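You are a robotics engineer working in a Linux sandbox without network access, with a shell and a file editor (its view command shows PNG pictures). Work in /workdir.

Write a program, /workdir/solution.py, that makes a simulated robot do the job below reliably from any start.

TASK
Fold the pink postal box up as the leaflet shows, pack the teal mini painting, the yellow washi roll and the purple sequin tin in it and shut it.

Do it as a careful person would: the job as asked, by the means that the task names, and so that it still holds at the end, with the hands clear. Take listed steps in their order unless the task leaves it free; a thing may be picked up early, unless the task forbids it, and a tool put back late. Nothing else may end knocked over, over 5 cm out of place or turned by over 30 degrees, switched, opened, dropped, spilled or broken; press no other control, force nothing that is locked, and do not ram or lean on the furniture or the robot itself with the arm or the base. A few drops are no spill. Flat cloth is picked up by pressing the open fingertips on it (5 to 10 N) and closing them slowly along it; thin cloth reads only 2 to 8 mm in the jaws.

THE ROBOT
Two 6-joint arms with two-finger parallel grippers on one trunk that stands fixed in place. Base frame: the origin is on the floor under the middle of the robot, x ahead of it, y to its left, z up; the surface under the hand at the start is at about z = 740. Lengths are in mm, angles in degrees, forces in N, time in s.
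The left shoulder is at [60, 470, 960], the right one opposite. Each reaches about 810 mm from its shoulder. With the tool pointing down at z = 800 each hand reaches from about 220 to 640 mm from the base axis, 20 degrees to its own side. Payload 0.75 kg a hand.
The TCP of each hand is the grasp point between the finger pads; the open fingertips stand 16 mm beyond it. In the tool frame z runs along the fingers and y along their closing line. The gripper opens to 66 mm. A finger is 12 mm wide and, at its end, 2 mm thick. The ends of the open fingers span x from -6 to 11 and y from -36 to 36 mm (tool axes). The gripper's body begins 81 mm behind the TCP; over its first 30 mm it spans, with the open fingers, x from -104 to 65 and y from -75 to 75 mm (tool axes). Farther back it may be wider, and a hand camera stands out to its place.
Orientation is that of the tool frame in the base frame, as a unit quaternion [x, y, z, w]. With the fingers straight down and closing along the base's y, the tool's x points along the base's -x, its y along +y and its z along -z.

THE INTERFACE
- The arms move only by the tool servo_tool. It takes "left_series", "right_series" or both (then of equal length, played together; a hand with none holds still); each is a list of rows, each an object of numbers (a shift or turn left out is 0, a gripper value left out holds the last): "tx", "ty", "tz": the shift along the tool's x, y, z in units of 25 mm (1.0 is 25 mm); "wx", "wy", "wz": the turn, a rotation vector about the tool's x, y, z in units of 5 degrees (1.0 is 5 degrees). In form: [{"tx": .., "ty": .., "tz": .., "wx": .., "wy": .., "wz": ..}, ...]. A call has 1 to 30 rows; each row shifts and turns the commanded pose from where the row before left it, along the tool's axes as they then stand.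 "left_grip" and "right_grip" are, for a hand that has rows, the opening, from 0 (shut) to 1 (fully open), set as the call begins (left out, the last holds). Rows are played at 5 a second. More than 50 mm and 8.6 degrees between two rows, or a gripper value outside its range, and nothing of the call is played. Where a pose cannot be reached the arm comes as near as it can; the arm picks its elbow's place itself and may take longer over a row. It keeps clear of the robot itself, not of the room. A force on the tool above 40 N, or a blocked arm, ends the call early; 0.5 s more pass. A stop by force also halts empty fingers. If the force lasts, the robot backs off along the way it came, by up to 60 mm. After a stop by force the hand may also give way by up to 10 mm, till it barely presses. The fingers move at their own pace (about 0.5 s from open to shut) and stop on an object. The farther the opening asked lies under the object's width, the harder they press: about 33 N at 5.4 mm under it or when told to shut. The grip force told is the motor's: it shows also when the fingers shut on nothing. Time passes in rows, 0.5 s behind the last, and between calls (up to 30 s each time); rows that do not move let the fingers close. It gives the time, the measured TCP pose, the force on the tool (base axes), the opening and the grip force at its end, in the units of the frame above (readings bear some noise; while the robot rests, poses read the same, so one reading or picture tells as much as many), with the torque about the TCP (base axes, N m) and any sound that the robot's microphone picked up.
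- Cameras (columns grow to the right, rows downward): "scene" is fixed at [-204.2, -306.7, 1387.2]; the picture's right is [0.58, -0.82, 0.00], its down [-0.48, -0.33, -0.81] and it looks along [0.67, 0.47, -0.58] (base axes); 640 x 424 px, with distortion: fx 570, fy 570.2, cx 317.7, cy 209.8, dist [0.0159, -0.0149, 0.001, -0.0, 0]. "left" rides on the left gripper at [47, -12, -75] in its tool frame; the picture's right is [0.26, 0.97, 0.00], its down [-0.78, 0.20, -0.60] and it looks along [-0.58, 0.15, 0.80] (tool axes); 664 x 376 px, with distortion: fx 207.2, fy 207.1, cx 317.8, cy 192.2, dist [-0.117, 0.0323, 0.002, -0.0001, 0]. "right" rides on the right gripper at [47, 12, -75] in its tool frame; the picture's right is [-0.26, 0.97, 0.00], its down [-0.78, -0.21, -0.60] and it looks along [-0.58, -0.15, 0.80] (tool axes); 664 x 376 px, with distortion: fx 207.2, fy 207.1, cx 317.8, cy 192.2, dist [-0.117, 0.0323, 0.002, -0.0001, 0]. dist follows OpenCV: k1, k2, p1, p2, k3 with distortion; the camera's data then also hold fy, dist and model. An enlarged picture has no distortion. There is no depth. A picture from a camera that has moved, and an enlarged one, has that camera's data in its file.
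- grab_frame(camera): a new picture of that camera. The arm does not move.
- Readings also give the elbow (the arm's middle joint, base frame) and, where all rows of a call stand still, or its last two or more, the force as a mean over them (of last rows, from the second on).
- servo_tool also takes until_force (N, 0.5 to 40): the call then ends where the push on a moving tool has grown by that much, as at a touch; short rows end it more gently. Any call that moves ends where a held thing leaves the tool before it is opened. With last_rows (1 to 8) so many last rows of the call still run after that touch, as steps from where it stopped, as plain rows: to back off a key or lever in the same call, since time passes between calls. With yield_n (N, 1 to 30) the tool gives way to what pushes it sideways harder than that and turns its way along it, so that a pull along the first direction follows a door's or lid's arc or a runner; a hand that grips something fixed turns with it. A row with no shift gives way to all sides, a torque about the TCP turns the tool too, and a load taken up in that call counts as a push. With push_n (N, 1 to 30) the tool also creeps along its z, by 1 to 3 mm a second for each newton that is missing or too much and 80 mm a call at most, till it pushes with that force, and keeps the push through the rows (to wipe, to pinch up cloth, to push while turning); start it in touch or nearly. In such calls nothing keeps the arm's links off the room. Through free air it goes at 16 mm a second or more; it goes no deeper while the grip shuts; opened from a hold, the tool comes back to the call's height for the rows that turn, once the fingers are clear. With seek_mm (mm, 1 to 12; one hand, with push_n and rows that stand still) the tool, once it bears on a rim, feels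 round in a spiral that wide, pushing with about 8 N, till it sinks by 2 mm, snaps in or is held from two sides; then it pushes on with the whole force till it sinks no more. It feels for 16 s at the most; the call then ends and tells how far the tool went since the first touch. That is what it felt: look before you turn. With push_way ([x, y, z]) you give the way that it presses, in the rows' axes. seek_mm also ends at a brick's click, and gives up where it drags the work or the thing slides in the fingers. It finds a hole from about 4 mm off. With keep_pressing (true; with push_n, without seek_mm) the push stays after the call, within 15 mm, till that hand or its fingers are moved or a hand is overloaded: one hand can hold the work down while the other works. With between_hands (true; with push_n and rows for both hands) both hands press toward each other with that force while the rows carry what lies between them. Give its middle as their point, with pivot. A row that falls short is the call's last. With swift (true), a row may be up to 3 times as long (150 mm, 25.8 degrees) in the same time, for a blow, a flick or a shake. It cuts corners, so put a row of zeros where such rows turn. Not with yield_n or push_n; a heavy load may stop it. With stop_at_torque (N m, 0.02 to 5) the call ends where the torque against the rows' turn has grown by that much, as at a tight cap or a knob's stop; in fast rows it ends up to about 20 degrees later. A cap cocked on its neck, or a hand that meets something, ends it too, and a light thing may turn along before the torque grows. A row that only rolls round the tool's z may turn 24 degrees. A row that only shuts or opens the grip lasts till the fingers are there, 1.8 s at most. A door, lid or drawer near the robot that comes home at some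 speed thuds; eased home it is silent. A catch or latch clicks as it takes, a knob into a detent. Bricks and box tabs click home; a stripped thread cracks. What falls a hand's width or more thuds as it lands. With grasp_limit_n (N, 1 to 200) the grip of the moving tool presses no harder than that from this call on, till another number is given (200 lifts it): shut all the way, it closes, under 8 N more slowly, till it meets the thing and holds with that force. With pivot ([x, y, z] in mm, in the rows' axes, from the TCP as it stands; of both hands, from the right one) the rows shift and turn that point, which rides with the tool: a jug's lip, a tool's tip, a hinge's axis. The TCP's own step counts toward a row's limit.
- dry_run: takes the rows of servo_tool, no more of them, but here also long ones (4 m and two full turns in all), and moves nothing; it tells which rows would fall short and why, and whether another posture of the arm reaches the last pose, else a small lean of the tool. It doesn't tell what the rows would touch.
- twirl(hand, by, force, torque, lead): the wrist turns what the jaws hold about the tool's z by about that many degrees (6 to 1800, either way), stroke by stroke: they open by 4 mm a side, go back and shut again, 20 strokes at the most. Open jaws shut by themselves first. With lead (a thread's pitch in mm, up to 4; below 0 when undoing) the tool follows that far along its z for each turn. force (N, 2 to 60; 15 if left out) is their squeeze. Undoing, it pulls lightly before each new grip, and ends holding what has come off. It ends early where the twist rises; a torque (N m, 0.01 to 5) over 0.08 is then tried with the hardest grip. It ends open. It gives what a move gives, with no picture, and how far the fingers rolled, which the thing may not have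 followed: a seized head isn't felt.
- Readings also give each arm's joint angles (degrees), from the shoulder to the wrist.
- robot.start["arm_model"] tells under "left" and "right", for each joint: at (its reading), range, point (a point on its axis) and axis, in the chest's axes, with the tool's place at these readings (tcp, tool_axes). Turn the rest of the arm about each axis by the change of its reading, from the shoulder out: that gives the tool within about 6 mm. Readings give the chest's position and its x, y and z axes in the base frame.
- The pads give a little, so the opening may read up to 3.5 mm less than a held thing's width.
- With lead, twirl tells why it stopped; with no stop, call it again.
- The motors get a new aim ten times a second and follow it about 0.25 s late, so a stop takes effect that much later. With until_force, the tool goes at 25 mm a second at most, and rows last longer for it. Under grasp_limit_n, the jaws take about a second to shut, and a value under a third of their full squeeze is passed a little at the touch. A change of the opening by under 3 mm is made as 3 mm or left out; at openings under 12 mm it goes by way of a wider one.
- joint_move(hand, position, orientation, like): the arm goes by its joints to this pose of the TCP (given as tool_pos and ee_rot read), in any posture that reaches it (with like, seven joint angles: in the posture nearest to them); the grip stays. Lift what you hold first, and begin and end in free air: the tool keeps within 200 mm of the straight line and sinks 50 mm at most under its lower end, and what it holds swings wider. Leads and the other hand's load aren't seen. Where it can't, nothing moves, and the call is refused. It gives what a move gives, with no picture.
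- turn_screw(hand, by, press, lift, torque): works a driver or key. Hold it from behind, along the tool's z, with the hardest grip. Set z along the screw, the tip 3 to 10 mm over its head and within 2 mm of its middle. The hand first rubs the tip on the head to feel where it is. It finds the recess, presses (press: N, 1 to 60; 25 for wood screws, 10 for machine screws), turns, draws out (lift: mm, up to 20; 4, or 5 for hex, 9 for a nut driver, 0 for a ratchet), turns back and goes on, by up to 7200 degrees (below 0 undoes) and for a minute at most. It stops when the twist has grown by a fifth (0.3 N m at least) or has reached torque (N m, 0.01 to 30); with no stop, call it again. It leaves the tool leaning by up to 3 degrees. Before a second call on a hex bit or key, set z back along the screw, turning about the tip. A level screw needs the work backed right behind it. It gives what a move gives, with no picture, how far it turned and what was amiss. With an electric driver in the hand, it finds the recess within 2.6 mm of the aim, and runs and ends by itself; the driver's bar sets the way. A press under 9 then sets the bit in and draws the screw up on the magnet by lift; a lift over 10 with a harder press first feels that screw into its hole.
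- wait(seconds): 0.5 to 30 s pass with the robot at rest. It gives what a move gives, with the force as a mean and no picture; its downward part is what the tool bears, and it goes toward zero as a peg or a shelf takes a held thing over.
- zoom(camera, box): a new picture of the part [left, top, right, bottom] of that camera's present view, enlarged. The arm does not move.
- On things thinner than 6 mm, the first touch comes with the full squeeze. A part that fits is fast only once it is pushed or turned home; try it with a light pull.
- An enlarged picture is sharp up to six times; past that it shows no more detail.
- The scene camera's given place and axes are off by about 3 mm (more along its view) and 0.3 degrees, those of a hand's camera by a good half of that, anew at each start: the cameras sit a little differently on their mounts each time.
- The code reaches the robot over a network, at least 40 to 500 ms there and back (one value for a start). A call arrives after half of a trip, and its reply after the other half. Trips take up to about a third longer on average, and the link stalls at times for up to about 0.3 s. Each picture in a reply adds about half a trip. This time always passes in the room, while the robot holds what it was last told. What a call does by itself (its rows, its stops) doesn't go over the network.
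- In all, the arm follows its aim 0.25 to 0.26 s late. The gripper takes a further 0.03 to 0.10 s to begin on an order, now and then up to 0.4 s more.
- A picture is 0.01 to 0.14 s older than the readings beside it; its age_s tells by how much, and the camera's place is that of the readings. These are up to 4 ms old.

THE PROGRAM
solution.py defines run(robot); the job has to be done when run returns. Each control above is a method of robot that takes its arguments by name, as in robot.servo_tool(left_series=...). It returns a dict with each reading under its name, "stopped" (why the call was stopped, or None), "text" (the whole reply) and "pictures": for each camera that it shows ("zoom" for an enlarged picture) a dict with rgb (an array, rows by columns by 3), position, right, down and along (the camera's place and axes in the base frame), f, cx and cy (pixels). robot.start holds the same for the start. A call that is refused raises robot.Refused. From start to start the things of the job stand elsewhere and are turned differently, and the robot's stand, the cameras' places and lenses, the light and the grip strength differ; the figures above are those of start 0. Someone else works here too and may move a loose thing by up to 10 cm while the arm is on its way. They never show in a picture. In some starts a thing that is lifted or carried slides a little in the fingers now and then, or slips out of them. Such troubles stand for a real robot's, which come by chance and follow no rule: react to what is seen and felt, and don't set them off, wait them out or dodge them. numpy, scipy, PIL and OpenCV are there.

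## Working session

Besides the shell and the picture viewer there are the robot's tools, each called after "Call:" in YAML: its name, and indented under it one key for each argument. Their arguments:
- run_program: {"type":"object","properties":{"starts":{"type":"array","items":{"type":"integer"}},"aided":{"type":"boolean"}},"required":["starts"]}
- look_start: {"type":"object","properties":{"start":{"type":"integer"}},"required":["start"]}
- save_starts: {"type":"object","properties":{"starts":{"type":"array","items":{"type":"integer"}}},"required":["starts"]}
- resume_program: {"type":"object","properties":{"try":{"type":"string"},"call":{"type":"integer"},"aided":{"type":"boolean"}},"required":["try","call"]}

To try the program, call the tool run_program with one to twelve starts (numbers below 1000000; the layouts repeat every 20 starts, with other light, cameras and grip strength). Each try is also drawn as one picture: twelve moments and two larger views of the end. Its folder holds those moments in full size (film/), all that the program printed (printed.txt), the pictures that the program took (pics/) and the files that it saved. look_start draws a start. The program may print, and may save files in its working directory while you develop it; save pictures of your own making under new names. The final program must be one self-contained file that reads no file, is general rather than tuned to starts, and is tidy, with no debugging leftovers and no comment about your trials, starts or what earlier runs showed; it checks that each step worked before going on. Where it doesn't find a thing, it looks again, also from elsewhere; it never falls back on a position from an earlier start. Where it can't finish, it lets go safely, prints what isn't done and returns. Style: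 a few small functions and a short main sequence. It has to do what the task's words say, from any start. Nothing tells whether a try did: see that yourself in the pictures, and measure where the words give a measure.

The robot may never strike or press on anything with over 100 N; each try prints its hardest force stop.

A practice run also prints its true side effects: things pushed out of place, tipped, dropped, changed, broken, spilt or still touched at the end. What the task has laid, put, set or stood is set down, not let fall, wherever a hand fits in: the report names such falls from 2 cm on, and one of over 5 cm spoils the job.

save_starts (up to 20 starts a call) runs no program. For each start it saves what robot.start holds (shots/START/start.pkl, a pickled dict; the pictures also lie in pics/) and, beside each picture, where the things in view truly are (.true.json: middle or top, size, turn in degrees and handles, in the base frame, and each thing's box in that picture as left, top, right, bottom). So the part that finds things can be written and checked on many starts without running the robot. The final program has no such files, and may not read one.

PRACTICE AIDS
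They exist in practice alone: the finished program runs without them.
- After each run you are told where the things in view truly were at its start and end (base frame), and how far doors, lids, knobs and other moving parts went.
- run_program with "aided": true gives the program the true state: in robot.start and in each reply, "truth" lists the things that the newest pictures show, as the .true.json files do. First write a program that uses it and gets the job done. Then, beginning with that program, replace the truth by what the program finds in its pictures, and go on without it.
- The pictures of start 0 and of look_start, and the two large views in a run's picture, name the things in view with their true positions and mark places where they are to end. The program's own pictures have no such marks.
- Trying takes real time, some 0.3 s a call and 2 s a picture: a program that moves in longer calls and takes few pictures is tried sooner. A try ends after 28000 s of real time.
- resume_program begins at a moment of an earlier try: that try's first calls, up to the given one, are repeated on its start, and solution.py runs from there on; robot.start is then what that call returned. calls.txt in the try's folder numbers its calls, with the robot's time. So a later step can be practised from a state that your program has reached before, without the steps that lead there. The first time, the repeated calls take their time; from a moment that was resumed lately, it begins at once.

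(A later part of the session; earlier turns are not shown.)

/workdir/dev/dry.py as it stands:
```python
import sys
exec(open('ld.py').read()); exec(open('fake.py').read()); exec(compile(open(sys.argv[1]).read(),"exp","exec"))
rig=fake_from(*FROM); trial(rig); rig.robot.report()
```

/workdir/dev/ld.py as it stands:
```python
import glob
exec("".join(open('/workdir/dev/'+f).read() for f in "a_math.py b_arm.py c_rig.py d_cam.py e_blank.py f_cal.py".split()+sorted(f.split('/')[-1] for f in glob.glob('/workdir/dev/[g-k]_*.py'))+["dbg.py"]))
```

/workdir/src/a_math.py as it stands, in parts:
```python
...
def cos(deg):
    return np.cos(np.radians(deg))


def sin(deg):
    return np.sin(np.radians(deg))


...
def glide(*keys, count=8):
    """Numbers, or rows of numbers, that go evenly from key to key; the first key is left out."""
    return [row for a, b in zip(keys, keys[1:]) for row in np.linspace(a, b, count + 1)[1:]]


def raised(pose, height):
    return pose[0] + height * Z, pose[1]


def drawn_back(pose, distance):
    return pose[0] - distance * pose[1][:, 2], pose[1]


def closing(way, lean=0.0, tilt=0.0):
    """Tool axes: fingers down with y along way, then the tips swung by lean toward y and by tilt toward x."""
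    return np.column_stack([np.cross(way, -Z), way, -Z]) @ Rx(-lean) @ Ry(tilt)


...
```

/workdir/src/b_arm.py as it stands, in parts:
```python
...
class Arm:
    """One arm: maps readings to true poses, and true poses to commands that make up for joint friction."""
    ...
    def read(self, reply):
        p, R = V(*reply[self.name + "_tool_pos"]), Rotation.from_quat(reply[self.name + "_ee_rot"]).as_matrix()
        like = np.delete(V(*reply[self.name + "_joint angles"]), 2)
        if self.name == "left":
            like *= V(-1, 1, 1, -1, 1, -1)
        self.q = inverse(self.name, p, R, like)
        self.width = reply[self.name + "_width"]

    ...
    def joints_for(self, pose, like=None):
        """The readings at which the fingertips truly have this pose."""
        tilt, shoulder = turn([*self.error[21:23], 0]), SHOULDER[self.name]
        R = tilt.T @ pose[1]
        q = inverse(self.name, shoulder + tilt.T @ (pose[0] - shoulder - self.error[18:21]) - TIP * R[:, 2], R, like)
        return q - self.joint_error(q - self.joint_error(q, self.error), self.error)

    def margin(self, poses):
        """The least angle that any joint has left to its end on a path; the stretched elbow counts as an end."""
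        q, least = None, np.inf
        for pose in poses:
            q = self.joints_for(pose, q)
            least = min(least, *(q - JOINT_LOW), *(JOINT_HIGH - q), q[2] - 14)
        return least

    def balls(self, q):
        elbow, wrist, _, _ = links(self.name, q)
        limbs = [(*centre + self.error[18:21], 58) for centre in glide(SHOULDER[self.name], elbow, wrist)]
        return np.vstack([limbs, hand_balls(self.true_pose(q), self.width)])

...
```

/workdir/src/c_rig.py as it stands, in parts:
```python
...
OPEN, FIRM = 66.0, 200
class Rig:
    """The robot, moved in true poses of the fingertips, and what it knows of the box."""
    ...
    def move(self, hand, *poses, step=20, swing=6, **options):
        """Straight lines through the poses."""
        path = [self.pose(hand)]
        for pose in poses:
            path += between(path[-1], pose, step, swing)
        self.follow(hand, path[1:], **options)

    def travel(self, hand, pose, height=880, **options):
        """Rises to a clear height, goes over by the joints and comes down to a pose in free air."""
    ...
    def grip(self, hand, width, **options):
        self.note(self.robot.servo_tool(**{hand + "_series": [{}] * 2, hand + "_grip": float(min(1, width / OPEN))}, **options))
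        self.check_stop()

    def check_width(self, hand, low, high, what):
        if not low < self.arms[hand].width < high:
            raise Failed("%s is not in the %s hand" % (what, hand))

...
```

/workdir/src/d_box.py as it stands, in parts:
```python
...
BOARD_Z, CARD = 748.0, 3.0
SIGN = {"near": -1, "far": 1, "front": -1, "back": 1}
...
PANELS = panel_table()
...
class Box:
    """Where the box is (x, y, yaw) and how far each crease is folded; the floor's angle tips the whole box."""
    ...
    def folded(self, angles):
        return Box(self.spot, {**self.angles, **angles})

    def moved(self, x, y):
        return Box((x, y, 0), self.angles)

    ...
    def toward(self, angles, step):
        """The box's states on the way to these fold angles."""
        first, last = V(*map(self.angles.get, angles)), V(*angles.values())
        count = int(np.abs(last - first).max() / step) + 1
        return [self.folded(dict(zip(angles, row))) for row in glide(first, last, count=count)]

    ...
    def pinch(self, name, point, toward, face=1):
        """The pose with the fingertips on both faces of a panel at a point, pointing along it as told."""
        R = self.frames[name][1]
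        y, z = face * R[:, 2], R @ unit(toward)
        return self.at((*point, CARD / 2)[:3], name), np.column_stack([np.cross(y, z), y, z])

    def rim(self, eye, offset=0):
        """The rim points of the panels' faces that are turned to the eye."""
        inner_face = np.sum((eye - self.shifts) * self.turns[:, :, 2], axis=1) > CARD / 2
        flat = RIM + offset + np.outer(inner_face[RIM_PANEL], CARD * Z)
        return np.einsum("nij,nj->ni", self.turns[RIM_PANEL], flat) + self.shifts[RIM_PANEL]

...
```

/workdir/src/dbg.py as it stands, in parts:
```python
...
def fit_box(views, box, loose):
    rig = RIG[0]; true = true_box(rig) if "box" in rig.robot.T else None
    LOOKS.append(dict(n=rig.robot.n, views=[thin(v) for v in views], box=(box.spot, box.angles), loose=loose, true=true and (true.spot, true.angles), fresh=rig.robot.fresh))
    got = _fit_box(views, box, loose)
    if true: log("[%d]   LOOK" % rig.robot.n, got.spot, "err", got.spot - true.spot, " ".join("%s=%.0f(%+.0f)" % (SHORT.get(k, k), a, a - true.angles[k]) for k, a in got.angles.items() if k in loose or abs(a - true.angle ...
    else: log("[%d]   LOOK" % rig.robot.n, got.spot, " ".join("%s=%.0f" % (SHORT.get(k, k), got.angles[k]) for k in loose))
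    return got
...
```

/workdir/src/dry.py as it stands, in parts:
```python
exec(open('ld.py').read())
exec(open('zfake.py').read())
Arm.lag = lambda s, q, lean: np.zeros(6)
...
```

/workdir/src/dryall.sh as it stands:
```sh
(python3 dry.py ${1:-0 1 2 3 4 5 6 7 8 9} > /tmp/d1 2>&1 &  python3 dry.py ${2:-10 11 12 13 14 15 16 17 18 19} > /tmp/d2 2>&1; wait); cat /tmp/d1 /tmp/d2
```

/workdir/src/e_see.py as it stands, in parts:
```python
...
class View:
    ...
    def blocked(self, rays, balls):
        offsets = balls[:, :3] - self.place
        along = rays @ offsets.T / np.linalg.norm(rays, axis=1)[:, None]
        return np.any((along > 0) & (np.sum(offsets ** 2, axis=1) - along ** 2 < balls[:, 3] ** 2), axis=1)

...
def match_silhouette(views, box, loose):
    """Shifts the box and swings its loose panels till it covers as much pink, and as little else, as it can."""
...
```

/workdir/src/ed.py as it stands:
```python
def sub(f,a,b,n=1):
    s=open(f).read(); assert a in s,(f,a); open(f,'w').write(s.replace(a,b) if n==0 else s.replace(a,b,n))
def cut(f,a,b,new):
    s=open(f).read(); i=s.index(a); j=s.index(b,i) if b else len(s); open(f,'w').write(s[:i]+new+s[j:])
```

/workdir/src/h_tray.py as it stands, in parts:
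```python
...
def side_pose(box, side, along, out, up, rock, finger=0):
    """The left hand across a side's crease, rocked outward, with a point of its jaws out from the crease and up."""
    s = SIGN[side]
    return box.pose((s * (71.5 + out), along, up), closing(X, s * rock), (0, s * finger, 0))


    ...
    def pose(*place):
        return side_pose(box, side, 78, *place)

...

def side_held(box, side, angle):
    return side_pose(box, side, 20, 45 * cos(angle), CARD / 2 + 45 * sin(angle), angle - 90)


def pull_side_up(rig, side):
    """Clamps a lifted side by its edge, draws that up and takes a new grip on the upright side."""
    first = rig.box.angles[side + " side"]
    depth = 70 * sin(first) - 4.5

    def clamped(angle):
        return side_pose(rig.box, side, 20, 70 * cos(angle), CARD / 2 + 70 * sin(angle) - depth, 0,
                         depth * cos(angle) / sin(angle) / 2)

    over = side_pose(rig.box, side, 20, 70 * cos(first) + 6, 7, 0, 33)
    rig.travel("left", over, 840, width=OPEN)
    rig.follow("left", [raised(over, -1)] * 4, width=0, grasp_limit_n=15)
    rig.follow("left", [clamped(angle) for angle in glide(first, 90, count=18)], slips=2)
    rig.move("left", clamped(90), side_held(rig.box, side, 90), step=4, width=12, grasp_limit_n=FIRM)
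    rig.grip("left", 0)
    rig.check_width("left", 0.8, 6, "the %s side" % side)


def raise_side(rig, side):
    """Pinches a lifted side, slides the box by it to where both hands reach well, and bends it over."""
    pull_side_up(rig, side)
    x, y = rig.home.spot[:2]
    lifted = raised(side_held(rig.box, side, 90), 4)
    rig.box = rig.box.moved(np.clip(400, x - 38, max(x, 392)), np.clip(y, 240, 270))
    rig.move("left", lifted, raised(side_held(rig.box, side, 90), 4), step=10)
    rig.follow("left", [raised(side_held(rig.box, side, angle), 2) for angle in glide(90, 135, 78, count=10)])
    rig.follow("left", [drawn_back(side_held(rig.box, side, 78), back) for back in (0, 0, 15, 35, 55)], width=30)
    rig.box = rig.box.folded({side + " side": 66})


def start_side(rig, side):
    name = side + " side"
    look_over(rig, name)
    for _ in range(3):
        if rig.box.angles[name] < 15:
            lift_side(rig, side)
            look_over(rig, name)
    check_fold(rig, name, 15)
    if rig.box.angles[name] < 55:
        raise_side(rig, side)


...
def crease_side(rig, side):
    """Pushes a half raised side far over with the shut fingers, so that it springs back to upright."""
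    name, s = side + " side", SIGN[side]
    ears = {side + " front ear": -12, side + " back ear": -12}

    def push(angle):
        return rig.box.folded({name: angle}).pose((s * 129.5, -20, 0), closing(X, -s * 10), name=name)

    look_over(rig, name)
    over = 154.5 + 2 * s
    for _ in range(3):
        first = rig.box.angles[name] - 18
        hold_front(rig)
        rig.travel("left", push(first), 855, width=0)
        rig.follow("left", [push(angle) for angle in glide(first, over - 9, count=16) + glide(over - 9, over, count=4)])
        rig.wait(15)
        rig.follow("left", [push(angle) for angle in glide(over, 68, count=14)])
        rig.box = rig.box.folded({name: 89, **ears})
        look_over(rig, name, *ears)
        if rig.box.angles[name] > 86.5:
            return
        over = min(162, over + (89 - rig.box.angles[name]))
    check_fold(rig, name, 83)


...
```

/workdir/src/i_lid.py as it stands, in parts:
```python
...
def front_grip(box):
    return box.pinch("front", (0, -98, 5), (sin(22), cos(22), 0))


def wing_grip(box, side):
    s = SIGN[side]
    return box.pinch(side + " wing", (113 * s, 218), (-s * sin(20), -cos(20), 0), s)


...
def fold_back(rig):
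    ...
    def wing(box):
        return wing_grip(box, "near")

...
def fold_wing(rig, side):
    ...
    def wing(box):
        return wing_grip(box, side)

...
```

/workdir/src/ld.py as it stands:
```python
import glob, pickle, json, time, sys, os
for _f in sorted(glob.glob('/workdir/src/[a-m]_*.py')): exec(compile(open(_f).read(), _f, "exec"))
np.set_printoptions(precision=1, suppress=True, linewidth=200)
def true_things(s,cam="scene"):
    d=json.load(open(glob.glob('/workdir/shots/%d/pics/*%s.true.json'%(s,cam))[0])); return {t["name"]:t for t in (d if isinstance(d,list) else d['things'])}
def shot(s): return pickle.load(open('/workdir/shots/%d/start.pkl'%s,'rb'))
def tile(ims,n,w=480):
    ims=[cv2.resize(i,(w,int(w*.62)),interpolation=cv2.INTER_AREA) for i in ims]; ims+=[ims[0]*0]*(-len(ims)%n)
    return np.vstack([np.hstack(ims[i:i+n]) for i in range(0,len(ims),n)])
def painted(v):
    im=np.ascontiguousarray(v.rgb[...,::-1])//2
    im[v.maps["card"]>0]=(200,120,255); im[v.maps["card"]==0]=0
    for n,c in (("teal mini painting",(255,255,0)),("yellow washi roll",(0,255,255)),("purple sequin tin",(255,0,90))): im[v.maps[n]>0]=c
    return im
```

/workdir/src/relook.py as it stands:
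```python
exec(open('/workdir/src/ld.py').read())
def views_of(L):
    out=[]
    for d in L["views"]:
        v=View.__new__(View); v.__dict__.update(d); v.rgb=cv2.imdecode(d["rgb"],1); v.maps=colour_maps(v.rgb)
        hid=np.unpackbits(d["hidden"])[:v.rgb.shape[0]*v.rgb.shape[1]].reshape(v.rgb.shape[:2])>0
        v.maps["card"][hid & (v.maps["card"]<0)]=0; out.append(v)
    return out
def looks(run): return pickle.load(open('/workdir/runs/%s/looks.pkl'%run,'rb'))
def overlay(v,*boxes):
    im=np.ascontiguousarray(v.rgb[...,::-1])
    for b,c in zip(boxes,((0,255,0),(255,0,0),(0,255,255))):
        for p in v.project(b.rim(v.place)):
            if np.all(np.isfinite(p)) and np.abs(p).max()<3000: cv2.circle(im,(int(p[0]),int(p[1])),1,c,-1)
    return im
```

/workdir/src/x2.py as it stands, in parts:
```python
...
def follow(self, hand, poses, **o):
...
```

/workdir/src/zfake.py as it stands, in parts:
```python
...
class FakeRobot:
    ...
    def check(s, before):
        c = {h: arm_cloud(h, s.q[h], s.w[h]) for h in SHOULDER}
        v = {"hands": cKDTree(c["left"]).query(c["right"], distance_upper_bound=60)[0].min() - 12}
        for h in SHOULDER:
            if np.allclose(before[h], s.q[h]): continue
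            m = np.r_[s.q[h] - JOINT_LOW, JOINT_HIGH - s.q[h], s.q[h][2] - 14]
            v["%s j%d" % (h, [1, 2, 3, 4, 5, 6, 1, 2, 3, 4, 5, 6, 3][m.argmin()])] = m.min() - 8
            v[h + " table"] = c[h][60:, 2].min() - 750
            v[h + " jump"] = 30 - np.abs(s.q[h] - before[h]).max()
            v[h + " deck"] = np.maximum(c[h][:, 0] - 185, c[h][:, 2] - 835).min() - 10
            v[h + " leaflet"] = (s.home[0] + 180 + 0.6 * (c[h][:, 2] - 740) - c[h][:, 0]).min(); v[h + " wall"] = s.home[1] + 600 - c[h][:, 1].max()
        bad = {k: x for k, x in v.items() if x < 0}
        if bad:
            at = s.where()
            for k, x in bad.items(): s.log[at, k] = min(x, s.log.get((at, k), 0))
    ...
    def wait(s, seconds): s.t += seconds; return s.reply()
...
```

```bash
cd /workdir/src && cp -r ../src /tmp/src_086 && python3 - <<'E'
exec(open('ed.py').read())
cut('h_tray.py','def side_held','def start_side','''def pull_side_up(rig, side):
    """Clamps a lifted side by its edge and draws that up; returns how far from its crease it is then pinched."""
    first = rig.box.angles[side + " side"]
    depth = min(70 * sin(first) - 4.5, 24)

    def clamped(angle):
        return side_pose(rig.box, side, 20, 70 * cos(angle), CARD / 2 + 70 * sin(angle) - depth, 0,
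                         depth * cos(angle) / sin(angle) / 2)

    over = side_pose(rig.box, side, 20, 70 * cos(first) + 6, 70 * sin(first) + 2.5 - depth, 0, 33)
    rig.travel("left", over, 840, width=OPEN)
    rig.follow("left", [raised(over, -1)] * 4, width=0, grasp_limit_n=15)
    rig.follow("left", [clamped(angle) for angle in glide(first, 90, count=18)], slips=2)
    rig.grip("left", 0, grasp_limit_n=FIRM)
    rig.check_width("left", 0.8, 6, "the %s side" % side)
    return 70 - depth


def raise_side(rig, side):
    """Pinches a lifted side, slides the box by it to where both hands reach well, and bends it over."""
    def held(angle):
        return side_pose(rig.box, side, 20, radius * cos(angle), CARD / 2 + radius * sin(angle), angle - 90)

    radius, (x, y) = pull_side_up(rig, side), rig.home.spot[:2]
    lifted = raised(held(90), 4)
    rig.box = rig.box.moved(np.clip(400, x - 38, max(x, 392)), np.clip(y, 240, 270))
    rig.move("left", lifted, raised(held(90), 4), step=10)
    rig.follow("left", [raised(held(angle), 2) for angle in glide(90, 135, 78, count=10)])
    rig.follow("left", [drawn_back(held(78), back) for back in (0, 0, 15, 35, 55)], width=30)
    rig.box = rig.box.folded({side + " side": 66})


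''')
sub('h_tray.py','over = 154.5 + 2 * s','over = 154 + 3 * s')
sub('h_tray.py','''        rig.wait(15)
        rig.follow("left", [push''','''        rig.wait(22)
        rig.follow("left", [push''')
sub('zfake.py','''            v[h + " jump"]''','''            v[h + " pitch"] = abs(s.q[h][4]) - 22
            v[h + " jump"]''')
E
time bash dryall.sh "2 4 13 9" "17 19 16 12"
```

```text
2 [464. 196.   0.] rest [ 150.  300. 1080.] [ 270. -400. 1080.] ears [426. 235.] roll [395.  65.] Rt t12/-11>329,0 Lt t0/0>378,224 Ly t36/2>329,0 Ly t0/0>390,249 Rp t0/0>329,-20 Lp t0/0>438,223
     lift_side:58 left pitch -8; lift_side:61 left pitch -5; lift_side:62 left pitch -6; look_over:170 left pitch -5; lift_front:212 right pitch -5; fold_back:55 right pitch -13; fold_back:58 right pitch -10; fold_back:58 left pitch -3; fold_back:60 left pitch -9; fold_back:60 left jump -7; carry:75 left pitch -9; carry:78 left pitch -12; carry:80 left pitch -12; carry:82 left pitch -12; park:94 left pitch -9 | t 1005
4 [457. 131.   0.] rest [ 270.  490. 1080.] [ 160. -260. 1060.] ears [419. 235.] roll [395.  65.] Rt t0/0>322,-20 Lt t0/0>378,224 Ry t16/2>322,20 Ly t0/0>390,249 Rp t0/0>322,-20 Lp t0/0>438,223
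     lift_side:58 left pitch -8; lift_side:61 left pitch -4; lift_side:62 left pitch -6; look_over:170 left pitch -5; lift_front:212 right pitch -6; fold_back:55 right pitch -13; fold_back:58 right pitch -10; fold_back:58 left pitch -3; fold_back:60 left pitch -9; fold_back:60 left jump -7 | t 983
13 [404. 235.   1.] rest [ 270.  490. 1080.] [ 310. -600. 1000.] ears [400. 235.] roll [395. 100.] Rt t0/0>280,-20 Lt t0/0>378,224 Ly t8/0>300,40 Ly t0/0>390,249 Rp t0/0>280,-20 Lp t0/0>438,223
     lift_side:58 left pitch -8; lift_side:61 left pitch -3; lift_side:62 left pitch -5; look_over:170 left pitch -4; lift_front:212 right pitch -6; lift_front:214 right pitch -1; fold_back:55 right pitch -8; fold_back:58 right pitch -6; fold_back:60 left pitch -4 | t 993
9 [360. 220.  -1.] rest [ 340.  540. 1020.] [ 270. -400. 1080.] ears [392. 235.] roll [395.  65.] Rt t0/0>280,-20 Lt t0/0>338,224 Ry t0/0>280,-20 Ly t0/0>350,249 Rp t0/0>280,-20 Lp t0/0>398,223
     lift_side:58 left pitch -6; lift_side:62 left pitch -2; lift_side:48 left pitch -2; lift_side:50 left pitch -2; lift_front:212 right pitch -6; lift_front:214 right pitch -1; fold_back:55 right pitch -13; fold_back:58 right pitch -10; fold_back:58 left pitch -3; fold_back:60 left pitch -9; fold_back:60 left jump -7; push_lid:108 left pitch -1 | t 994
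17 [350. 184.   0.] rest [ 270.  490. 1080.] [ 160. -260. 1060.] ears [392. 235.] roll [395.  65.] Rt t0/0>320,0 Lt t0/0>338,224 Ry t0/0>300,0 Ly t0/0>350,249 Rp t0/0>280,-20 Lp t0/0>398,223
     lift_side:58 left pitch -2; lift_side:48 left pitch -2; lift_side:50 left pitch -2; lift_front:212 right pitch -6; lift_front:214 right pitch -1; fold_back:55 right pitch -13; fold_back:58 right pitch -10; fold_back:58 left pitch -3; fold_back:60 left pitch -9; fold_back:60 left jump -7; push_lid:108 left pitch -1 | t 995
19 [370. 293.   0.] rest [ 270.  490. 1080.] [ 270. -400. 1080.] ears [392. 235.] roll [370.  75.] Rt t4/-4>320,0 Lt t0/0>348,224 Ly t16/0>320,20 Ly t0/0>360,249 Lp t0/0>408,223
     lift_side:58 left pitch -12; lift_side:61 left pitch -1; lift_side:62 left pitch -6; look_over:170 left pitch -8; raise_side:93 left pitch -3; lift_side:47 left pitch -2; lift_side:48 left pitch -4; lift_side:50 left pitch -4; lift_front:212 right pitch -6; lift_front:214 right pitch -1; fold_back:55 right pitch -10; fold_back:58 right pitch -8; fold_back:60 left pitch -4 | t 966
16 [406. 261.   0.] rest [ 270.  490. 1080.] [ 200. -680. 1020.] ears [400. 235.] roll [420.  95.] Rt t20/-1>280,-20 Lt t0/0>378,224 Ly t0/0>390,249 Rp t0/0>280,-20 Lp t0/0>438,223
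     lift_side:48 left pitch -2; lift_side:50 left pitch -2; lift_side:58 left pitch -10; lift_side:61 left pitch -3; lift_side:62 left pitch -6; look_over:170 left pitch -5; raise_side:93 left pitch -2; lift_front:212 right pitch -6; lift_front:214 right pitch -1; fold_back:55 right pitch -8; fold_back:58 right pitch -6; fold_back:58 left pitch -2; fold_back:60 left pitch -8; fold_back:60 left jump -4 | t 984
12 [413.  68.  -1.] rest [ 270.  490. 1080.] [ 270. -400. 1080.] ears [400. 235.] roll [395.  65.] Rt t0/0>280,-20 Lt t0/0>378,172 Ry t0/0>280,-20 Ly t0/0>390,197 Rp t0/0>280,-20 Lp t0/0>438,171
     lift_side:58 left pitch -8; lift_side:61 left pitch -3; lift_side:62 left pitch -5; look_over:170 left pitch -4; lift_front:212 right pitch -6; lift_front:214 right pitch -1; fold_back:55 right pitch -13; fold_back:58 right pitch -10; fold_back:58 left pitch -3; fold_back:60 left pitch -9; fold_back:60 left jump -7; carry:72 right leaflet -6 | t 986
real	0m29.236s
user	0m57.150s
sys	0m0.148s
```

```bash
cd /workdir/src && NOITEM=1 ./lg 086_start53 11 30; NOITEM=1 ./lg 086_start44 11 30; NOITEM=1 ./lg 086_start52 11 30
```

```text
STEP 11 fold_back call 286 clock 678.8
[290]   LOOK [411.5  79.7  -0.1] err [0.5 0.3 0. ] B=-0(-0)
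[291] take_front:1204 R w36.5 f-9,-19,1
[292] take_front:1204 R w36.5 f2,4,4
[293] take_front:1204 R w36.5 f-8,-16,4
[294] take_front:1204 R w8.5 f-8,-16,3
[295] take_front:1208 R w8.5 f10,18,-5
[299]   LOOK [411.6  80.4  -0.1] err [0.5 0.4 0.2] B=-0(-0)
[300] tuck_ears:1224 L w50.0 f3,-2,6
[301] tuck_ears:1225 L w50.0 f12,-8,-6 | ebn=93 ebf=93
[302] fold_back:1236 L w50.0 f0,1,-7
[303] fold_back:1237 R w8.5 f7,12,-5 | box=410,65,782,-1,30
[306]   LOOK [411.8  79.2  -0.5] err [ 0.6 -0.7  0.3] floor=30(-0)
[307] fold_back:1239 L w66.0 f2,2,7
[308] fold_back:1239 L w66.0 f-9,3,3
[309] fold_back:1239 L w2.0 f-10,2,7
[310] fold_back:1240 L w2.0 f-7,12,-2 R w8.5 f-10,-20,3 | box=410,72,750,0,0 B=84 L=8 wn=2
[311] fold_back:1241
[312] fold_back:1242 L w2.0 f8,-10,-2 e-3,-35,29 | box=408,73,750,0,0 B=56 L=2 wn=0
FAILED [312] step 11 fold_back:1242/bend:1215 a pose was out of reach
STEP 11 fold_back call 246 clock 617.2
[250]   LOOK [390.   66.8  -0.3] err [-0.   0.7 -0.1] B=-0(-0)
[251] take_front:1204 R w35.6 f-5,-11,3
[252] take_front:1204 R w35.6 f-10,-18,2
[253] take_front:1204 R w8.4 f-6,-11,3 | box=388,67,750,0,1
[254] take_front:1208 R w8.4 f-9,-17,3 | box=389,65,751,-2,1
[258]   LOOK [392.5  68.4  -2.8] err [ 0.4  0.5 -0. ] B=0(+0)
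[259] tuck_ears:1224 L w49.6 f-1,1,4
[260] tuck_ears:1225 L w49.6 f11,-7,-7 | ebn=93 ebf=94
[261] fold_back:1236 L w49.6 f0,1,-8
[262] fold_back:1237 R w8.4 f4,10,-4 | box=390,59,783,-2,31
[265]   LOOK [393.7  71.3  -2.6] err [ 0.7 -0.9 -0. ] floor=30(-1)
[266] fold_back:1239 L w65.6 f2,1,7
[267] fold_back:1239 L w65.6 f-7,2,4
[268] fold_back:1239 L w2.0 f-5,-0,2
[269] fold_back:1240 L w1.6 f-2,12,-0 R w8.4 f-10,-19,3 | box=389,68,750,-1,1 B=85 L=7
[270] fold_back:1241
[271] fold_back:1242 L w1.6 f7,-10,-2 e-5,-37,31 | B=57 L=2
FAILED [271] step 11 fold_back:1242/bend:1215 a pose was out of reach
STEP 11 fold_back call 285 clock 703.4
[289]   LOOK [394.3  64.9  -0.4] err [-0.8 -1.5 -0.2] B=1(+2)
[290] take_front:1204 R w35.6 f-5,-8,4 e-4,-1,-3
[291] take_front:1204 R w35.6 f-10,-17,3 e-1,-2,-3
[292] take_front:1204 R w8.4 f-3,-3,2 | box=399,61,751,0,1
[293] take_front:1208 R w8.4 f-2,-4,-3 | box=399,63,755,-2,1
[297]   LOOK [395.9  66.9  -2.1] err [ 0.2  1.5 -0.1] B=3(+2)
[298] tuck_ears:1224 L w49.8 f1,-1,5
[299] tuck_ears:1225 L w49.8 f10,-6,-5
[300] fold_back:1236 L w49.8 f0,1,-8 | B=2
[301] fold_back:1237 R w8.4 f8,14,-10 | box=401,54,784,-2,32
[304]   LOOK [397.8  65.9  -2.4] err [-0.8 -1.7 -0.4] floor=31(-1)
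[305] fold_back:1239 L w65.8 f2,3,5
[306] fold_back:1239 L w65.8 f-7,4,3
[307] fold_back:1239 L w1.8 f-6,3,1
[308] fold_back:1240 L w1.8 f-4,11,0 R w8.4 f-10,-21,3 | box=401,61,750,-1,0 B=83 L=9
[309] fold_back:1241
[310] fold_back:1242 L w1.8 f0,-3,7 e-4,0,-3 | box=399,62,750,-1,0 B=37 L=3
[311] fold_back:1243 L w15.8 f-2,-3,6 e-3,2,-3 | L=-0
[312] fold_back:1243 L w15.8 f7,-4,-6
```

```bash
cd /workdir/src && cat > t1.py <<'E'
exec(open('ld.py').read())
arm=Arm("left"); arm.error*=0
for ang in (-20,-10,0,10,20,45,60,75,90):
    out=[]
    for spot in ((395,65,-2),(410,80,0),(420,95,1),(370,75,-5),(395,130,-2),(340,65,-9)):
        box=Box(spot,{"floor":30})
        g=lambda b: b.pinch("near wing",(-113,218),(sin(ang),-cos(ang),0),-1)
        st=[box]+box.toward({"floor":0,"back":88,"lid":4},4); st+=st[-1].toward({"back":40,"lid":0},4)
        poses=[drawn_back(g(box),50)]+[g(b) for b in st]+[drawn_back(g(st[-1]),55)]
        q=None;Q=[]
        for p in poses: q=arm.joints_for(p,q);Q.append(q)
        Q=np.array(Q); out.append("p%3.0f m%3.0f"%(np.abs(Q[:,4]).min(),arm.margin(poses)))
    print(ang,*out,sep=" | ")
arm=Arm("right"); arm.error*=0
for ang in (0,10,16,22,28,34):
    out=[]
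    for spot in ((395,65,-2),(410,80,0),(420,95,1),(370,75,-5),(395,130,-2),(340,65,-9)):
        box=Box(spot,{"front":90,"top":80,"inner":99})
        g=lambda b: b.pinch("front",(0,-98,5),(sin(ang),cos(ang),0))
        poses=[drawn_back(g(box),50),g(box)]+[g(b) for b in box.toward({"floor":30},4)]
        q=None;Q=[]
        for p in poses: q=arm.joints_for(p,q);Q.append(q)
        Q=np.array(Q); out.append("p%3.0f m%3.0f j%3.0f"%(np.abs(Q[:,4]).min(),arm.margin(poses),np.abs(np.diff(Q[1:],axis=0)).max()))
    print(ang,*out,sep=" | ")
E
python3 t1.py
```

```text
-20 | p 64 m 42 | p 64 m 42 | p 65 m 41 | p 65 m 40 | p 68 m 36 | p 66 m 39
-10 | p 53 m 41 | p 53 m 41 | p 54 m 42 | p 54 m 40 | p 58 m 40 | p 55 m 39
0 | p 41 m 33 | p 41 m 34 | p 42 m 34 | p 42 m 32 | p 46 m 32 | p 43 m 31
10 | p 27 m 25 | p 27 m 25 | p 28 m 26 | p 29 m 24 | p 34 m 25 | p 30 m 23
20 | p 12 m 16 | p 13 m 16 | p 14 m 17 | p 14 m 15 | p 20 m 17 | p 15 m 14
45 | p 27 m -5 | p 26 m -5 | p 25 m -4 | p 24 m -3 | p 17 m -5 | p 23 m -5
60 | p 53 m -4 | p 52 m -4 | p 52 m -5 | p 53 m -5 | p 50 m -7 | p 53 m -5
75 | p 72 m -4 | p 72 m -3 | p 72 m -4 | p 73 m -5 | p 73 m -4 | p 73 m -4
90 | p 89 m -4 | p 89 m -4 | p 88 m -5 | p 88 m -5 | p 85 m -4 | p 87 m -4
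0 | p 34 m 12 j  8 | p 39 m -2 j 13 | p 42 m -5 j 22 | p 29 m 14 j  9 | p 39 m -5 j 19 | p 22 m 21 j 11
10 | p 21 m 17 j 11 | p 25 m 11 j  9 | p 28 m  4 j 12 | p 17 m 18 j 10 | p 27 m -5 j 14 | p 12 m 23 j  7
16 | p 13 m 19 j 11 | p 17 m 14 j 10 | p 20 m  9 j  9 | p 12 m 20 j  7 | p 21 m -3 j 20 | p 11 m 24 j  9
22 | p  9 m 21 j  6 | p 11 m 16 j  6 | p 14 m 12 j  7 | p 11 m 21 j 11 | p 18 m  4 j 12 | p 15 m 24 j 16
28 | p 11 m 21 j 18 | p 10 m 18 j 13 | p 12 m 14 j  7 | p 16 m 21 j 16 | p 18 m  6 j  9 | p 21 m 19 j 15
34 | p 18 m 18 j 17 | p 15 m 18 j 17 | p 15 m 15 j 15 | p 23 m 18 j 14 | p 22 m  7 j 11 | p 29 m 12 j 12
```

```bash
cd /workdir/src && cat > t1.py <<'E'
exec(open('ld.py').read())
arm=Arm("right"); arm.error*=0
for ang in (14,22,28):
  for fl in (0,15,24,30):
    out=[]
    for spot in ((395,65,-2),(410,80,0),(420,95,1),(370,75,-5),(395,130,-2),(340,65,-9)):
        box=Box(spot,{"front":90,"top":80,"inner":99,"floor":fl})
        q=arm.joints_for(box.pinch("front",(0,-98,5),(sin(ang),cos(ang),0)))
        out.append("e%3.0f u%3.0f v%3.0f"%(q[2],q[4]*cos(q[3]),q[4]*sin(q[3])))
    print(ang,fl,*out,sep=" | ")
E
python3 t1.py; grep -h CAL /workdir/runs/086*/log.txt
```

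```text
14 | 0 | e 60 u 61 v-15 | e 50 u 65 v-15 | e 38 u 70 v-15 | e 61 u 61 v-16 | e 12 u 84 v-19 | e 70 u 59 v-16
14 | 15 | e 81 u 37 v -4 | e 73 u 41 v -3 | e 66 u 44 v -3 | e 83 u 37 v -7 | e 60 u 48 v -6 | e 90 u 34 v-10
14 | 24 | e 90 u 24 v  1 | e 83 u 27 v  3 | e 77 u 31 v  3 | e 93 u 23 v -2 | e 73 u 33 v -1 | e100 u 20 v -6
14 | 30 | e 96 u 15 v  5 | e 89 u 18 v  7 | e 83 u 22 v  8 | e 98 u 13 v  1 | e 80 u 23 v  3 | e105 u 10 v -4
22 | 0 | e 66 u 52 v-23 | e 58 u 55 v-23 | e 49 u 59 v-23 | e 66 u 54 v-24 | e 32 u 69 v-26 | e 72 u 53 v-25
22 | 15 | e 85 u 30 v-13 | e 78 u 33 v-12 | e 72 u 36 v-11 | e 86 u 31 v-16 | e 65 u 41 v-15 | e 92 u 30 v-19
22 | 24 | e 94 u 17 v -7 | e 88 u 20 v -6 | e 82 u 23 v -5 | e 95 u 17 v-11 | e 77 u 26 v-10 | e101 u 16 v-15
22 | 30 | e 99 u  8 v -4 | e 93 u 11 v -2 | e 87 u 14 v -1 | e101 u  8 v -8 | e 83 u 17 v -6 | e106 u  6 v-14
28 | 0 | e 70 u 46 v-29 | e 62 u 48 v-28 | e 54 u 51 v-28 | e 69 u 49 v-31 | e 39 u 61 v-32 | e 74 u 49 v-32
28 | 15 | e 87 u 25 v-19 | e 81 u 27 v-18 | e 75 u 30 v-17 | e 87 u 27 v-22 | e 67 u 36 v-21 | e 92 u 27 v-26
28 | 24 | e 96 u 12 v-14 | e 90 u 15 v-12 | e 85 u 17 v-11 | e 96 u 14 v-18 | e 78 u 22 v-16 | e101 u 14 v-23
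28 | 30 | e101 u  3 v-11 | e 95 u  6 v -9 | e 90 u  9 v -8 | e102 u  4 v-16 | e 85 u 13 v-13 | e107 u  4 v-21
   CAL left 8 0.54 [-0.4 -0.1  0.   1.6 -1.1 -0.6] [-5.5 -1.1 -0.1]
   CAL right 8 0.42 [-0.8 -0.5 -0.2  4.   3.4 -0.4] [10.9 -3.  -2.4]
   CAL left 9 0.43 [-0.7  0.2 -0.3  2.8 -0.2  0.9] [-6.4  1.   0.3]
   CAL right 9 0.28 [ 0.7  0.7 -0.8 -1.9 -0.1 -0.5] [-4.5  4.1  0.3]
   CAL left 9 0.40 [ 1.4  0.4 -0.2 -5.2 -0.2  0.7] [3.1 8.6 0.9]
   CAL right 9 0.35 [ 0.2 -0.2  0.4 -1.2 -1.6 -2.6] [-1.3  5.2  0.2]
   CAL left 9 0.44 [ 0.6 -0.1 -0.4 -1.4 -3.5  3.1] [-9.3 -6.  -0.3]
   CAL right 8 0.31 [ 0.1  0.5 -0.1 -1.1 -0.9  1.4] [-0.2 -4.   1.5]
   CAL left 9 0.48 [-0.9  0.6 -0.2  2.6 -4.8 -2.5] [-20.7   2.8   2.3]
   CAL right 9 0.38 [ 0.3  0.   0.1 -0.6 -0.2 -2.9] [-2.5  3.4 -1.5]
   CAL left 8 0.40 [ 0.1 -0.3  0.4 -0.   0.2 -2.5] [3.7 4.3 0.4]
   CAL right 9 0.40 [-1.1  0.2 -0.2  4.   0.2  0. ] [2.5 0.5 1. ]
   CAL left 8 0.43 [ 0.2 -0.   0.  -0.6  1.2 -0.4] [ 4.3 -7.   0.2]
   CAL right 9 0.34 [-0.8  0.3 -0.2  2.5 -1.2 -1.8] [-3.5 -9.6  1.8]
   CAL left 8 0.47 [ 0.6  0.   0.2 -1.9  0.6 -0.1] [ 1.2 -5.9  1.2]
   CAL right 9 0.37 [ 0.6  0.1  0.2 -1.8 -1.7  1.3] [-5.6 -6.3 -0.3]
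```

```bash
cd /workdir/src && python3 - <<'E'
exec(open('ed.py').read())
sub('i_lid.py','(sin(22), cos(22), 0)','(sin(19), cos(19), 0)')
sub('i_lid.py','''def wing_grip(box, side):
    s = SIGN[side]
    return box.pinch(side + " wing", (113 * s, 218), (-s * sin(20), -cos(20), 0), s)''','''def wing_grip(box, side, slant):
    s = SIGN[side]
    return box.pinch(side + " wing", (113 * s, 218), (-s * sin(slant), -cos(slant), 0), s)''')
sub('i_lid.py','wing_grip(box, "near")','wing_grip(box, "near", 4)')
sub('i_lid.py','return wing_grip(box, side)','return wing_grip(box, side, 20)')
sub('zfake.py','abs(s.q[h][4]) - 22','abs(s.q[h][4]) - (22 if abs(s.q[h][3]) > 90 else 10)')
E
bash dryall.sh "2 4 13 9" "17 19 16 12"; NOITEM=1 ALL=1 ./lg 086_start45 14 40
```

```text
2 [464. 196.   0.] rest [ 150.  300. 1080.] [ 270. -400. 1080.] ears [426. 235.] roll [395.  65.] Rt t12/-11>329,0 Lt t0/0>378,224 Ly t36/2>329,0 Ly t0/0>390,249 Rp t0/0>329,-20 Lp t0/0>438,223
     lift_side:58 left pitch -6; lift_side:61 left pitch -5; lift_side:62 left pitch -6; lift_front:212 right pitch -5 | t 1003
4 [457. 131.   0.] rest [ 270.  490. 1080.] [ 160. -260. 1060.] ears [419. 235.] roll [395.  65.] Rt t0/0>322,-20 Lt t0/0>378,224 Ry t16/2>322,20 Ly t0/0>390,249 Rp t0/0>322,-20 Lp t0/0>438,223
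     lift_side:58 left pitch -6; lift_side:61 left pitch -4; lift_side:62 left pitch -6; lift_front:212 right pitch -6 | t 981
13 [404. 235.   1.] rest [ 270.  490. 1080.] [ 310. -600. 1000.] ears [400. 235.] roll [395. 100.] Rt t0/0>280,-20 Lt t0/0>378,224 Ly t8/0>300,40 Ly t0/0>390,249 Rp t0/0>280,-20 Lp t0/0>438,223
     lift_side:58 left pitch -4; lift_side:61 left pitch -3; lift_side:62 left pitch -5; lift_front:212 right pitch -6; lift_front:214 right pitch -1 | t 996
9 [360. 220.  -1.] rest [ 340.  540. 1020.] [ 270. -400. 1080.] ears [392. 235.] roll [395.  65.] Rt t0/0>280,-20 Lt t0/0>338,224 Ry t0/0>280,-20 Ly t0/0>350,249 Rp t0/0>280,-20 Lp t0/0>398,223
     lift_side:58 left pitch -1; lift_side:62 left pitch -2; lift_front:212 right pitch -6; lift_front:214 right pitch -1 | t 992
17 [350. 184.   0.] rest [ 270.  490. 1080.] [ 160. -260. 1060.] ears [392. 235.] roll [395.  65.] Rt t0/0>320,0 Lt t0/0>338,224 Ry t0/0>300,0 Ly t0/0>350,249 Rp t0/0>280,-20 Lp t0/0>398,223
     lift_front:212 right pitch -6; lift_front:214 right pitch -1 | t 993
19 [370. 293.   0.] rest [ 270.  490. 1080.] [ 270. -400. 1080.] ears [392. 235.] roll [370.  75.] Rt t4/-4>320,0 Lt t0/0>348,224 Ly t16/0>320,20 Ly t0/0>360,249 Lp t0/0>408,223
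     lift_side:58 left pitch -11; lift_side:61 left pitch -1; lift_side:62 left pitch -6; look_over:170 left pitch -8; raise_side:93 left pitch -1; lift_front:212 right pitch -6; lift_front:214 right pitch -1 | t 964
16 [406. 261.   0.] rest [ 270.  490. 1080.] [ 200. -680. 1020.] ears [400. 235.] roll [420.  95.] Rt t20/-1>280,-20 Lt t0/0>378,224 Ly t0/0>390,249 Rp t0/0>280,-20 Lp t0/0>438,223
     lift_side:58 left pitch -5; lift_side:61 left pitch -3; lift_side:62 left pitch -6; lift_front:212 right pitch -6; lift_front:214 right pitch -1 | t 983
12 [413.  68.  -1.] rest [ 270.  490. 1080.] [ 270. -400. 1080.] ears [400. 235.] roll [395.  65.] Rt t0/0>280,-20 Lt t0/0>378,172 Ry t0/0>280,-20 Ly t0/0>390,197 Rp t0/0>280,-20 Lp t0/0>438,171
     lift_side:58 left pitch -4; lift_side:61 left pitch -3; lift_side:62 left pitch -5; lift_front:212 right pitch -6; lift_front:214 right pitch -1; carry:72 right leaflet -6 | t 984
STEP 14 fold_flap call 345 clock 837.0
[346] take_front:1208 R w8.4 f-12,-25,4 | box=369,127,751,-3,1
[350]   LOOK [374.1 114.7  -2.7] err [ 0.6 -5.4  0. ] B=27(-6) L=-1(+2) fl=-13(+10) ebf=87(-5)
[351] fold_flap:1268 L w65.9 f-9,-5,4
[352] fold_flap:1268 L w65.9 f9,5,-9
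[353] fold_flap:1268 L w1.9 f6,4,0 | box=369,125,750,-3,1 B=29 fl=-13
[354] fold_flap:1270 L w1.9 f-11,5,2 e1,3,0 | B=21 L=1 fl=63
[355] fold_flap:1270 L w1.9 f-10,13,6 e1,4,2 | box=371,124,750,-3,1 B=7 fl=138
[356] fold_flap:1270 L w1.9 f12,-6,-3 | B=21 fl=78
[357] fold_flap:1270 L w1.9 f-10,7,-2 | B=36 fl=70
[358] fold_flap:1271 L w15.9 f-10,7,-1 | B=33
[359] fold_flap:1271 L w15.9 f-11,7,-3
[360] fold_flap:1272 R w30.5 f-11,-27,2 e3,-3,-3 | I=97
[361] fold_flap:1272 R w30.5 f8,20,-4
[362] fold_flap:1273 R w30.5 f5,4,0 e1,1,3 | B=20
[366]   LOOK [376.2 110.8  -2.8] err [ 0.5 -6.  -0.5] B=17(-3) L=1(+1) fl=11(-60) ebf=87(-5)
FAILED [366] step 14 fold_flap:1276 the flap does not stay up
[376]   LOOK [376.2 110.9  -2.8] err [ 0.5 -6.  -0.5] B=14(-6) L=6(+6) fl=11(-60) ebf=87(-5)
[377] take_front:1204 R w36.5 f-9,-26,0 e-1,-3,-5
[378] take_front:1204 R w36.5 f-6,-14,3
[379] take_front:1204 R w8.6 f-9,-18,4 | box=371,120,750,-2,0
[380] take_front:1208 R w8.6 f6,11,-5
[384]   LOOK [377.  108.3  -2.4] err [ 1.2 -5.5 -0.7] B=15(-5) L=3(+3) fl=21(-50) ebf=87(-6)
[385] fold_flap:1268 L w65.6 f3,1,4 | B=18
[386] fold_flap:1268 L w65.6 f2,2,3
[387] fold_flap:1268 L w0.0 f-0,0,3
FAILED [387] step 14 fold_flap:1268/take:857 the flap is not in the left hand
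[401]   LOOK [376.6 107.6  -2.4] err [ 0.7 -5.7 -0.6] B=16(-5) L=3(+4) fl=27(-44) ebf=87(-6)
[402] take_front:1204 R w36.5 f-3,-7,4 e-2,-2,-3
[403] take_front:1204 R w36.5 f-12,-25,3 e-0,-4,-3
[404] take_front:1204 R w8.9 f-6,-12,4 e0,-3,-3 | box=371,114,750,-2,0
[405] take_front:1208 R w8.4 f14,30,-5 e2,1,4 | box=373,116,753,-1,3 I=101
[409]   LOOK [378.8 102.2  -1.8] err [ 1.7 -8.3 -0.5] B=12(-8) L=1(+1) fl=35(-36) ebf=86(-6)
[410] fold_flap:1268 L w65.6 f2,0,4
[411] fold_flap:1268 L w65.6 f3,2,4 | fl=74
[412] fold_flap:1268 L w0.0 f2,1,5 | fl=71
FAILED [412] step 14 fold_flap:1268/take:857 the flap is not in the left hand
```

```bash
cd /workdir/src && grep LOOK /workdir/runs/086_start45/log.txt | cut -c1-130 | tail -22 | head -19; cat > t2.py <<'E'
exec(open('relook.py').read())
L=[l for l in looks("086_start45") if l["n"]==366][0]
vs=views_of(L); b=Box(*L["box"]); t=Box(*L["true"])
m=match_silhouette(vs,b,L["loose"]); g=fit_box(vs,b,L["loose"])
for x in (b,t,m,g): print(x.spot,[round(x.angles[k]) for k in L["loose"]])
cv2.imwrite('/tmp/o.png',tile([overlay(v,t,g) for v in vs[:2]]+[painted(v) for v in vs[:2]],2,640))
E
python3 t2.py
```

```text
[156]   LOOK [421.6 262.8  -0.6] err [ 0.4  0.3 -0.4] efn=-13(+0)
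[167]   LOOK [421.5 262.6  -0.5] err [ 0.4  0.  -0.3] eff=-11(+0)
[179]   LOOK [422.8 262.2  -0.7] err [ 0.3  0.1 -0.3] ebf=-11(-0)
[190]   LOOK [423.2 262.1  -0.8] err [ 0.4  0.  -0.3] ebn=-14(+0)
[204]   LOOK [422.6 261.1  -1. ] err [-0.1  0.3 -0.4] F=-1(-1) T=1(+2) I=0(+0)
[225]   LOOK [421.6 234.9  -1. ] err [-0.1  0.7 -0.4] F=48(+0) T=1(-1) I=2(+1)
[229]   LOOK [421.7 234.9  -1. ] err [-0.1  0.7 -0.4] F=47(+0) T=1(+0) I=1(-0)
[243]   LOOK [364.9 124.8   0. ] err [-0.9  1.1 -0.4] F=47(+1) T=-1(-2) I=1(-0)
[279]   LOOK [362.5 125.   -0.2] err [-1.1  1.  -0.4] F=89(-1)
[283]   LOOK [362.6 125.   -0.2] err [-1.   0.9 -0.4] B=-0(-0)
[291]   LOOK [369.1 124.7  -6.2] err [-0.5  1.1 -0.2] B=-0(+0)
[298]   LOOK [371.8 125.7  -6.4] err [-1.6  0.8 -0.4] floor=30(+0)
[311]   LOOK [370.7 125.3  -5.5] err [-0.6 -1.6  0.1] B=35(-1) L=1(+1) wn=1(+1)
[325]   LOOK [371.3 122.5  -5.4] err [ 0.  -3.9  0.1] B=29(-3) L=-4(-2) fl=-6(+17) wn=92(+1)
[330]   LOOK [372.5 118.1  -2.7] err [ 1.  -6.4  0.3] B=27(-5) L=-3(-2) fl=-6(+17) wf=11(+10)
[345]   LOOK [372.4 117.4  -3.2] err [ 0.1 -5.3 -0.1] B=27(-7) L=-0(+2) fl=-11(+12) wf=96(+5)
[350]   LOOK [374.1 114.7  -2.7] err [ 0.6 -5.4  0. ] B=27(-6) L=-1(+2) fl=-13(+10) ebf=87(-5)
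[366]   LOOK [376.2 110.8  -2.8] err [ 0.5 -6.  -0.5] B=17(-3) L=1(+1) fl=11(-60) ebf=87(-5)
[376]   LOOK [376.2 110.9  -2.8] err [ 0.5 -6.  -0.5] B=14(-6) L=6(+6) fl=11(-60) ebf=87(-5)
[374.1 114.7  -2.7] [35, 2, 70]
[375.7 116.9  -2.3] [20, 0, 71]
[374.1 114.7   1.9] [30, 0, 11]
[376.2 110.8  -2.8] [17, 1, 11]
```

View /tmp/o.png

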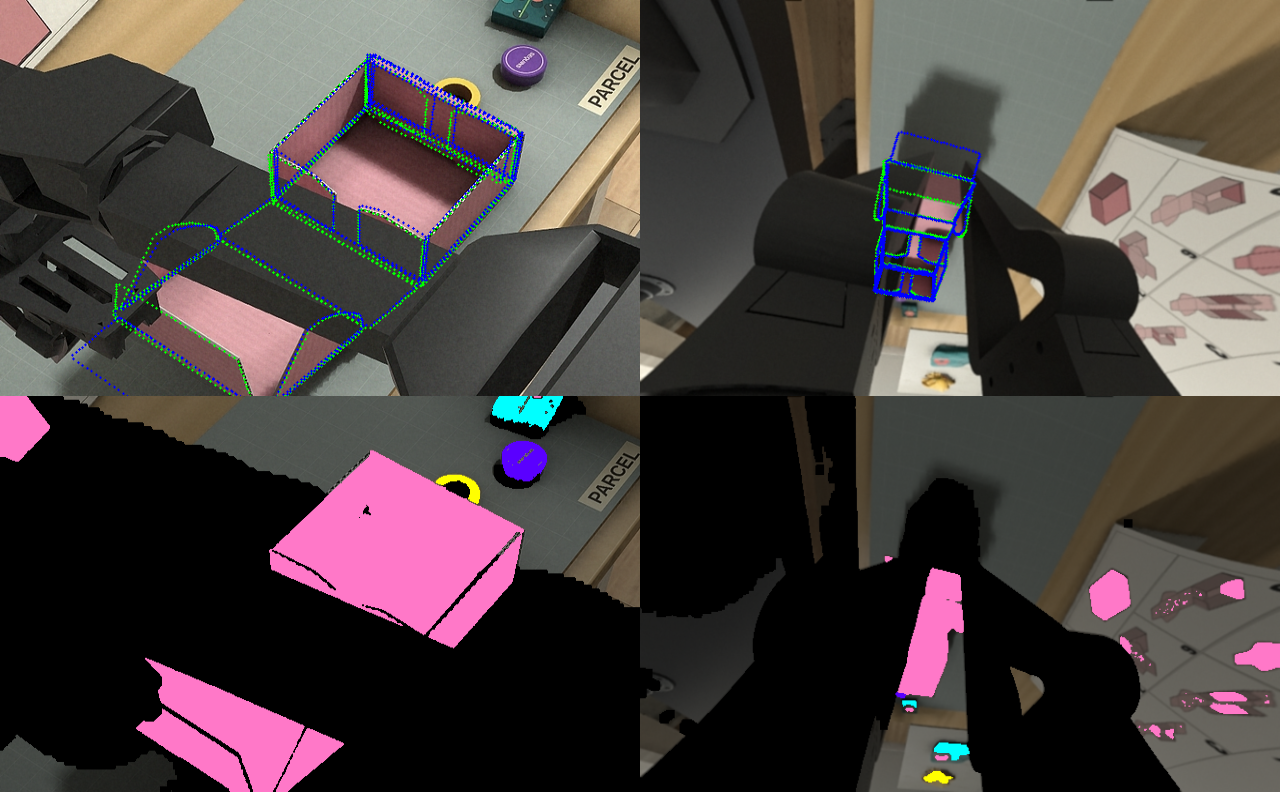

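```bash
cd /workdir/src && cat > t1.py <<'E'
exec(open('ld.py').read())
exec(open('zfake.py').read())
for s in range(20):
    robot=FakeRobot(); robot.start["pictures"]=shot(s)["pictures"]; rig=Rig(robot); arm=rig.arms["left"]; out=[]
    T={"near side":89,"far side":89,**{k:90 for k in PANELS if "ear" in k}}; U={**T,"front":90,"top":80,"inner":99,"back":25,"near wing":90,"far wing":90,"flap":70}
    for b,pt in ((Box((400,250,0),{"near side":66,"far side":66}),(0,170,150)),(Box((395,80,0),{**T,"front":48}),(0,170,150)),(Box((395,80,0),U),(0,340,230)),(Box((395,220,0),U),(0,340,230))):
        rays=b.rim(rig.scene.place)-rig.scene.place
        out.append("%3.0f/%3.0f"%tuple(100*rig.scene.blocked(rays,arm.balls(arm.joints_for(p))).mean() for p in (b.pose(pt,closing(X)),rig.rest["left"])))
    print(s,rig.scene.place,*out)
E
python3 t1.py
```

```text
0 [-204.2 -306.7 1387.2]   0/  0   0/  0   0/  0   0/  0
1 [ -93.9 -345.6 1486.3]   0/  0   0/  0   0/  0   0/  0
2 [ 101.8  722.  1496. ]  49/  0  44/  0  73/  0  81/  0
3 [  -4.  -504.5 1921.2]   1/  0   2/  0   0/  0   0/  0
4 [ 134.  -646.1 1351.5]   0/  0   0/  0   0/  0   0/  0
5 [-244.5 -586.4 1656.3]   0/  0   0/  0   0/  0   0/  0
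6 [ -14.8 -511.3 1925.3]   1/  0   2/  0   0/  0   0/  0
7 [  98.3  675.5 1521.6]  56/  0  57/  3  92/  0  92/  0
8 [ 375.8 -383.1 1700.1]   2/  0   6/  0   0/  0   0/  0
9 [ 113.1  267.4 1804.8]  27/  1  33/  0   0/  0   0/  0
10 [ -80.8 -378.5 1474.4]   0/  0   0/  0   0/  0   0/  0
11 [-182.1 -265.6 1443.9]   0/  0   0/  0   0/  0   0/  0
12 [ 167.   -78.5 1757.2]  10/  0  15/  0   0/  0   0/  0
13 [ 258.5 -470.3 1441.1]   0/  0   0/  0   0/  0   0/  0
14 [ 119.1  686.9 1526.6]  56/  0  52/  3  92/  0  93/  0
15 [ -28.1 -361.6 1638. ]   0/  0   1/  0   0/  0   0/  0
16 [ 192.1 -565.  1368.4]   0/  0   0/  0   0/  0   0/  0
17 [ 183.3 -642.3 1351.1]   0/  0   0/  0   0/  0   0/  0
18 [-465.8 -584.5 2024.3]   0/  0   0/  0   0/  0   0/  0
19 [-174.3 -238.3 1382.4]   0/  0   0/  0   0/  0   0/  0
```

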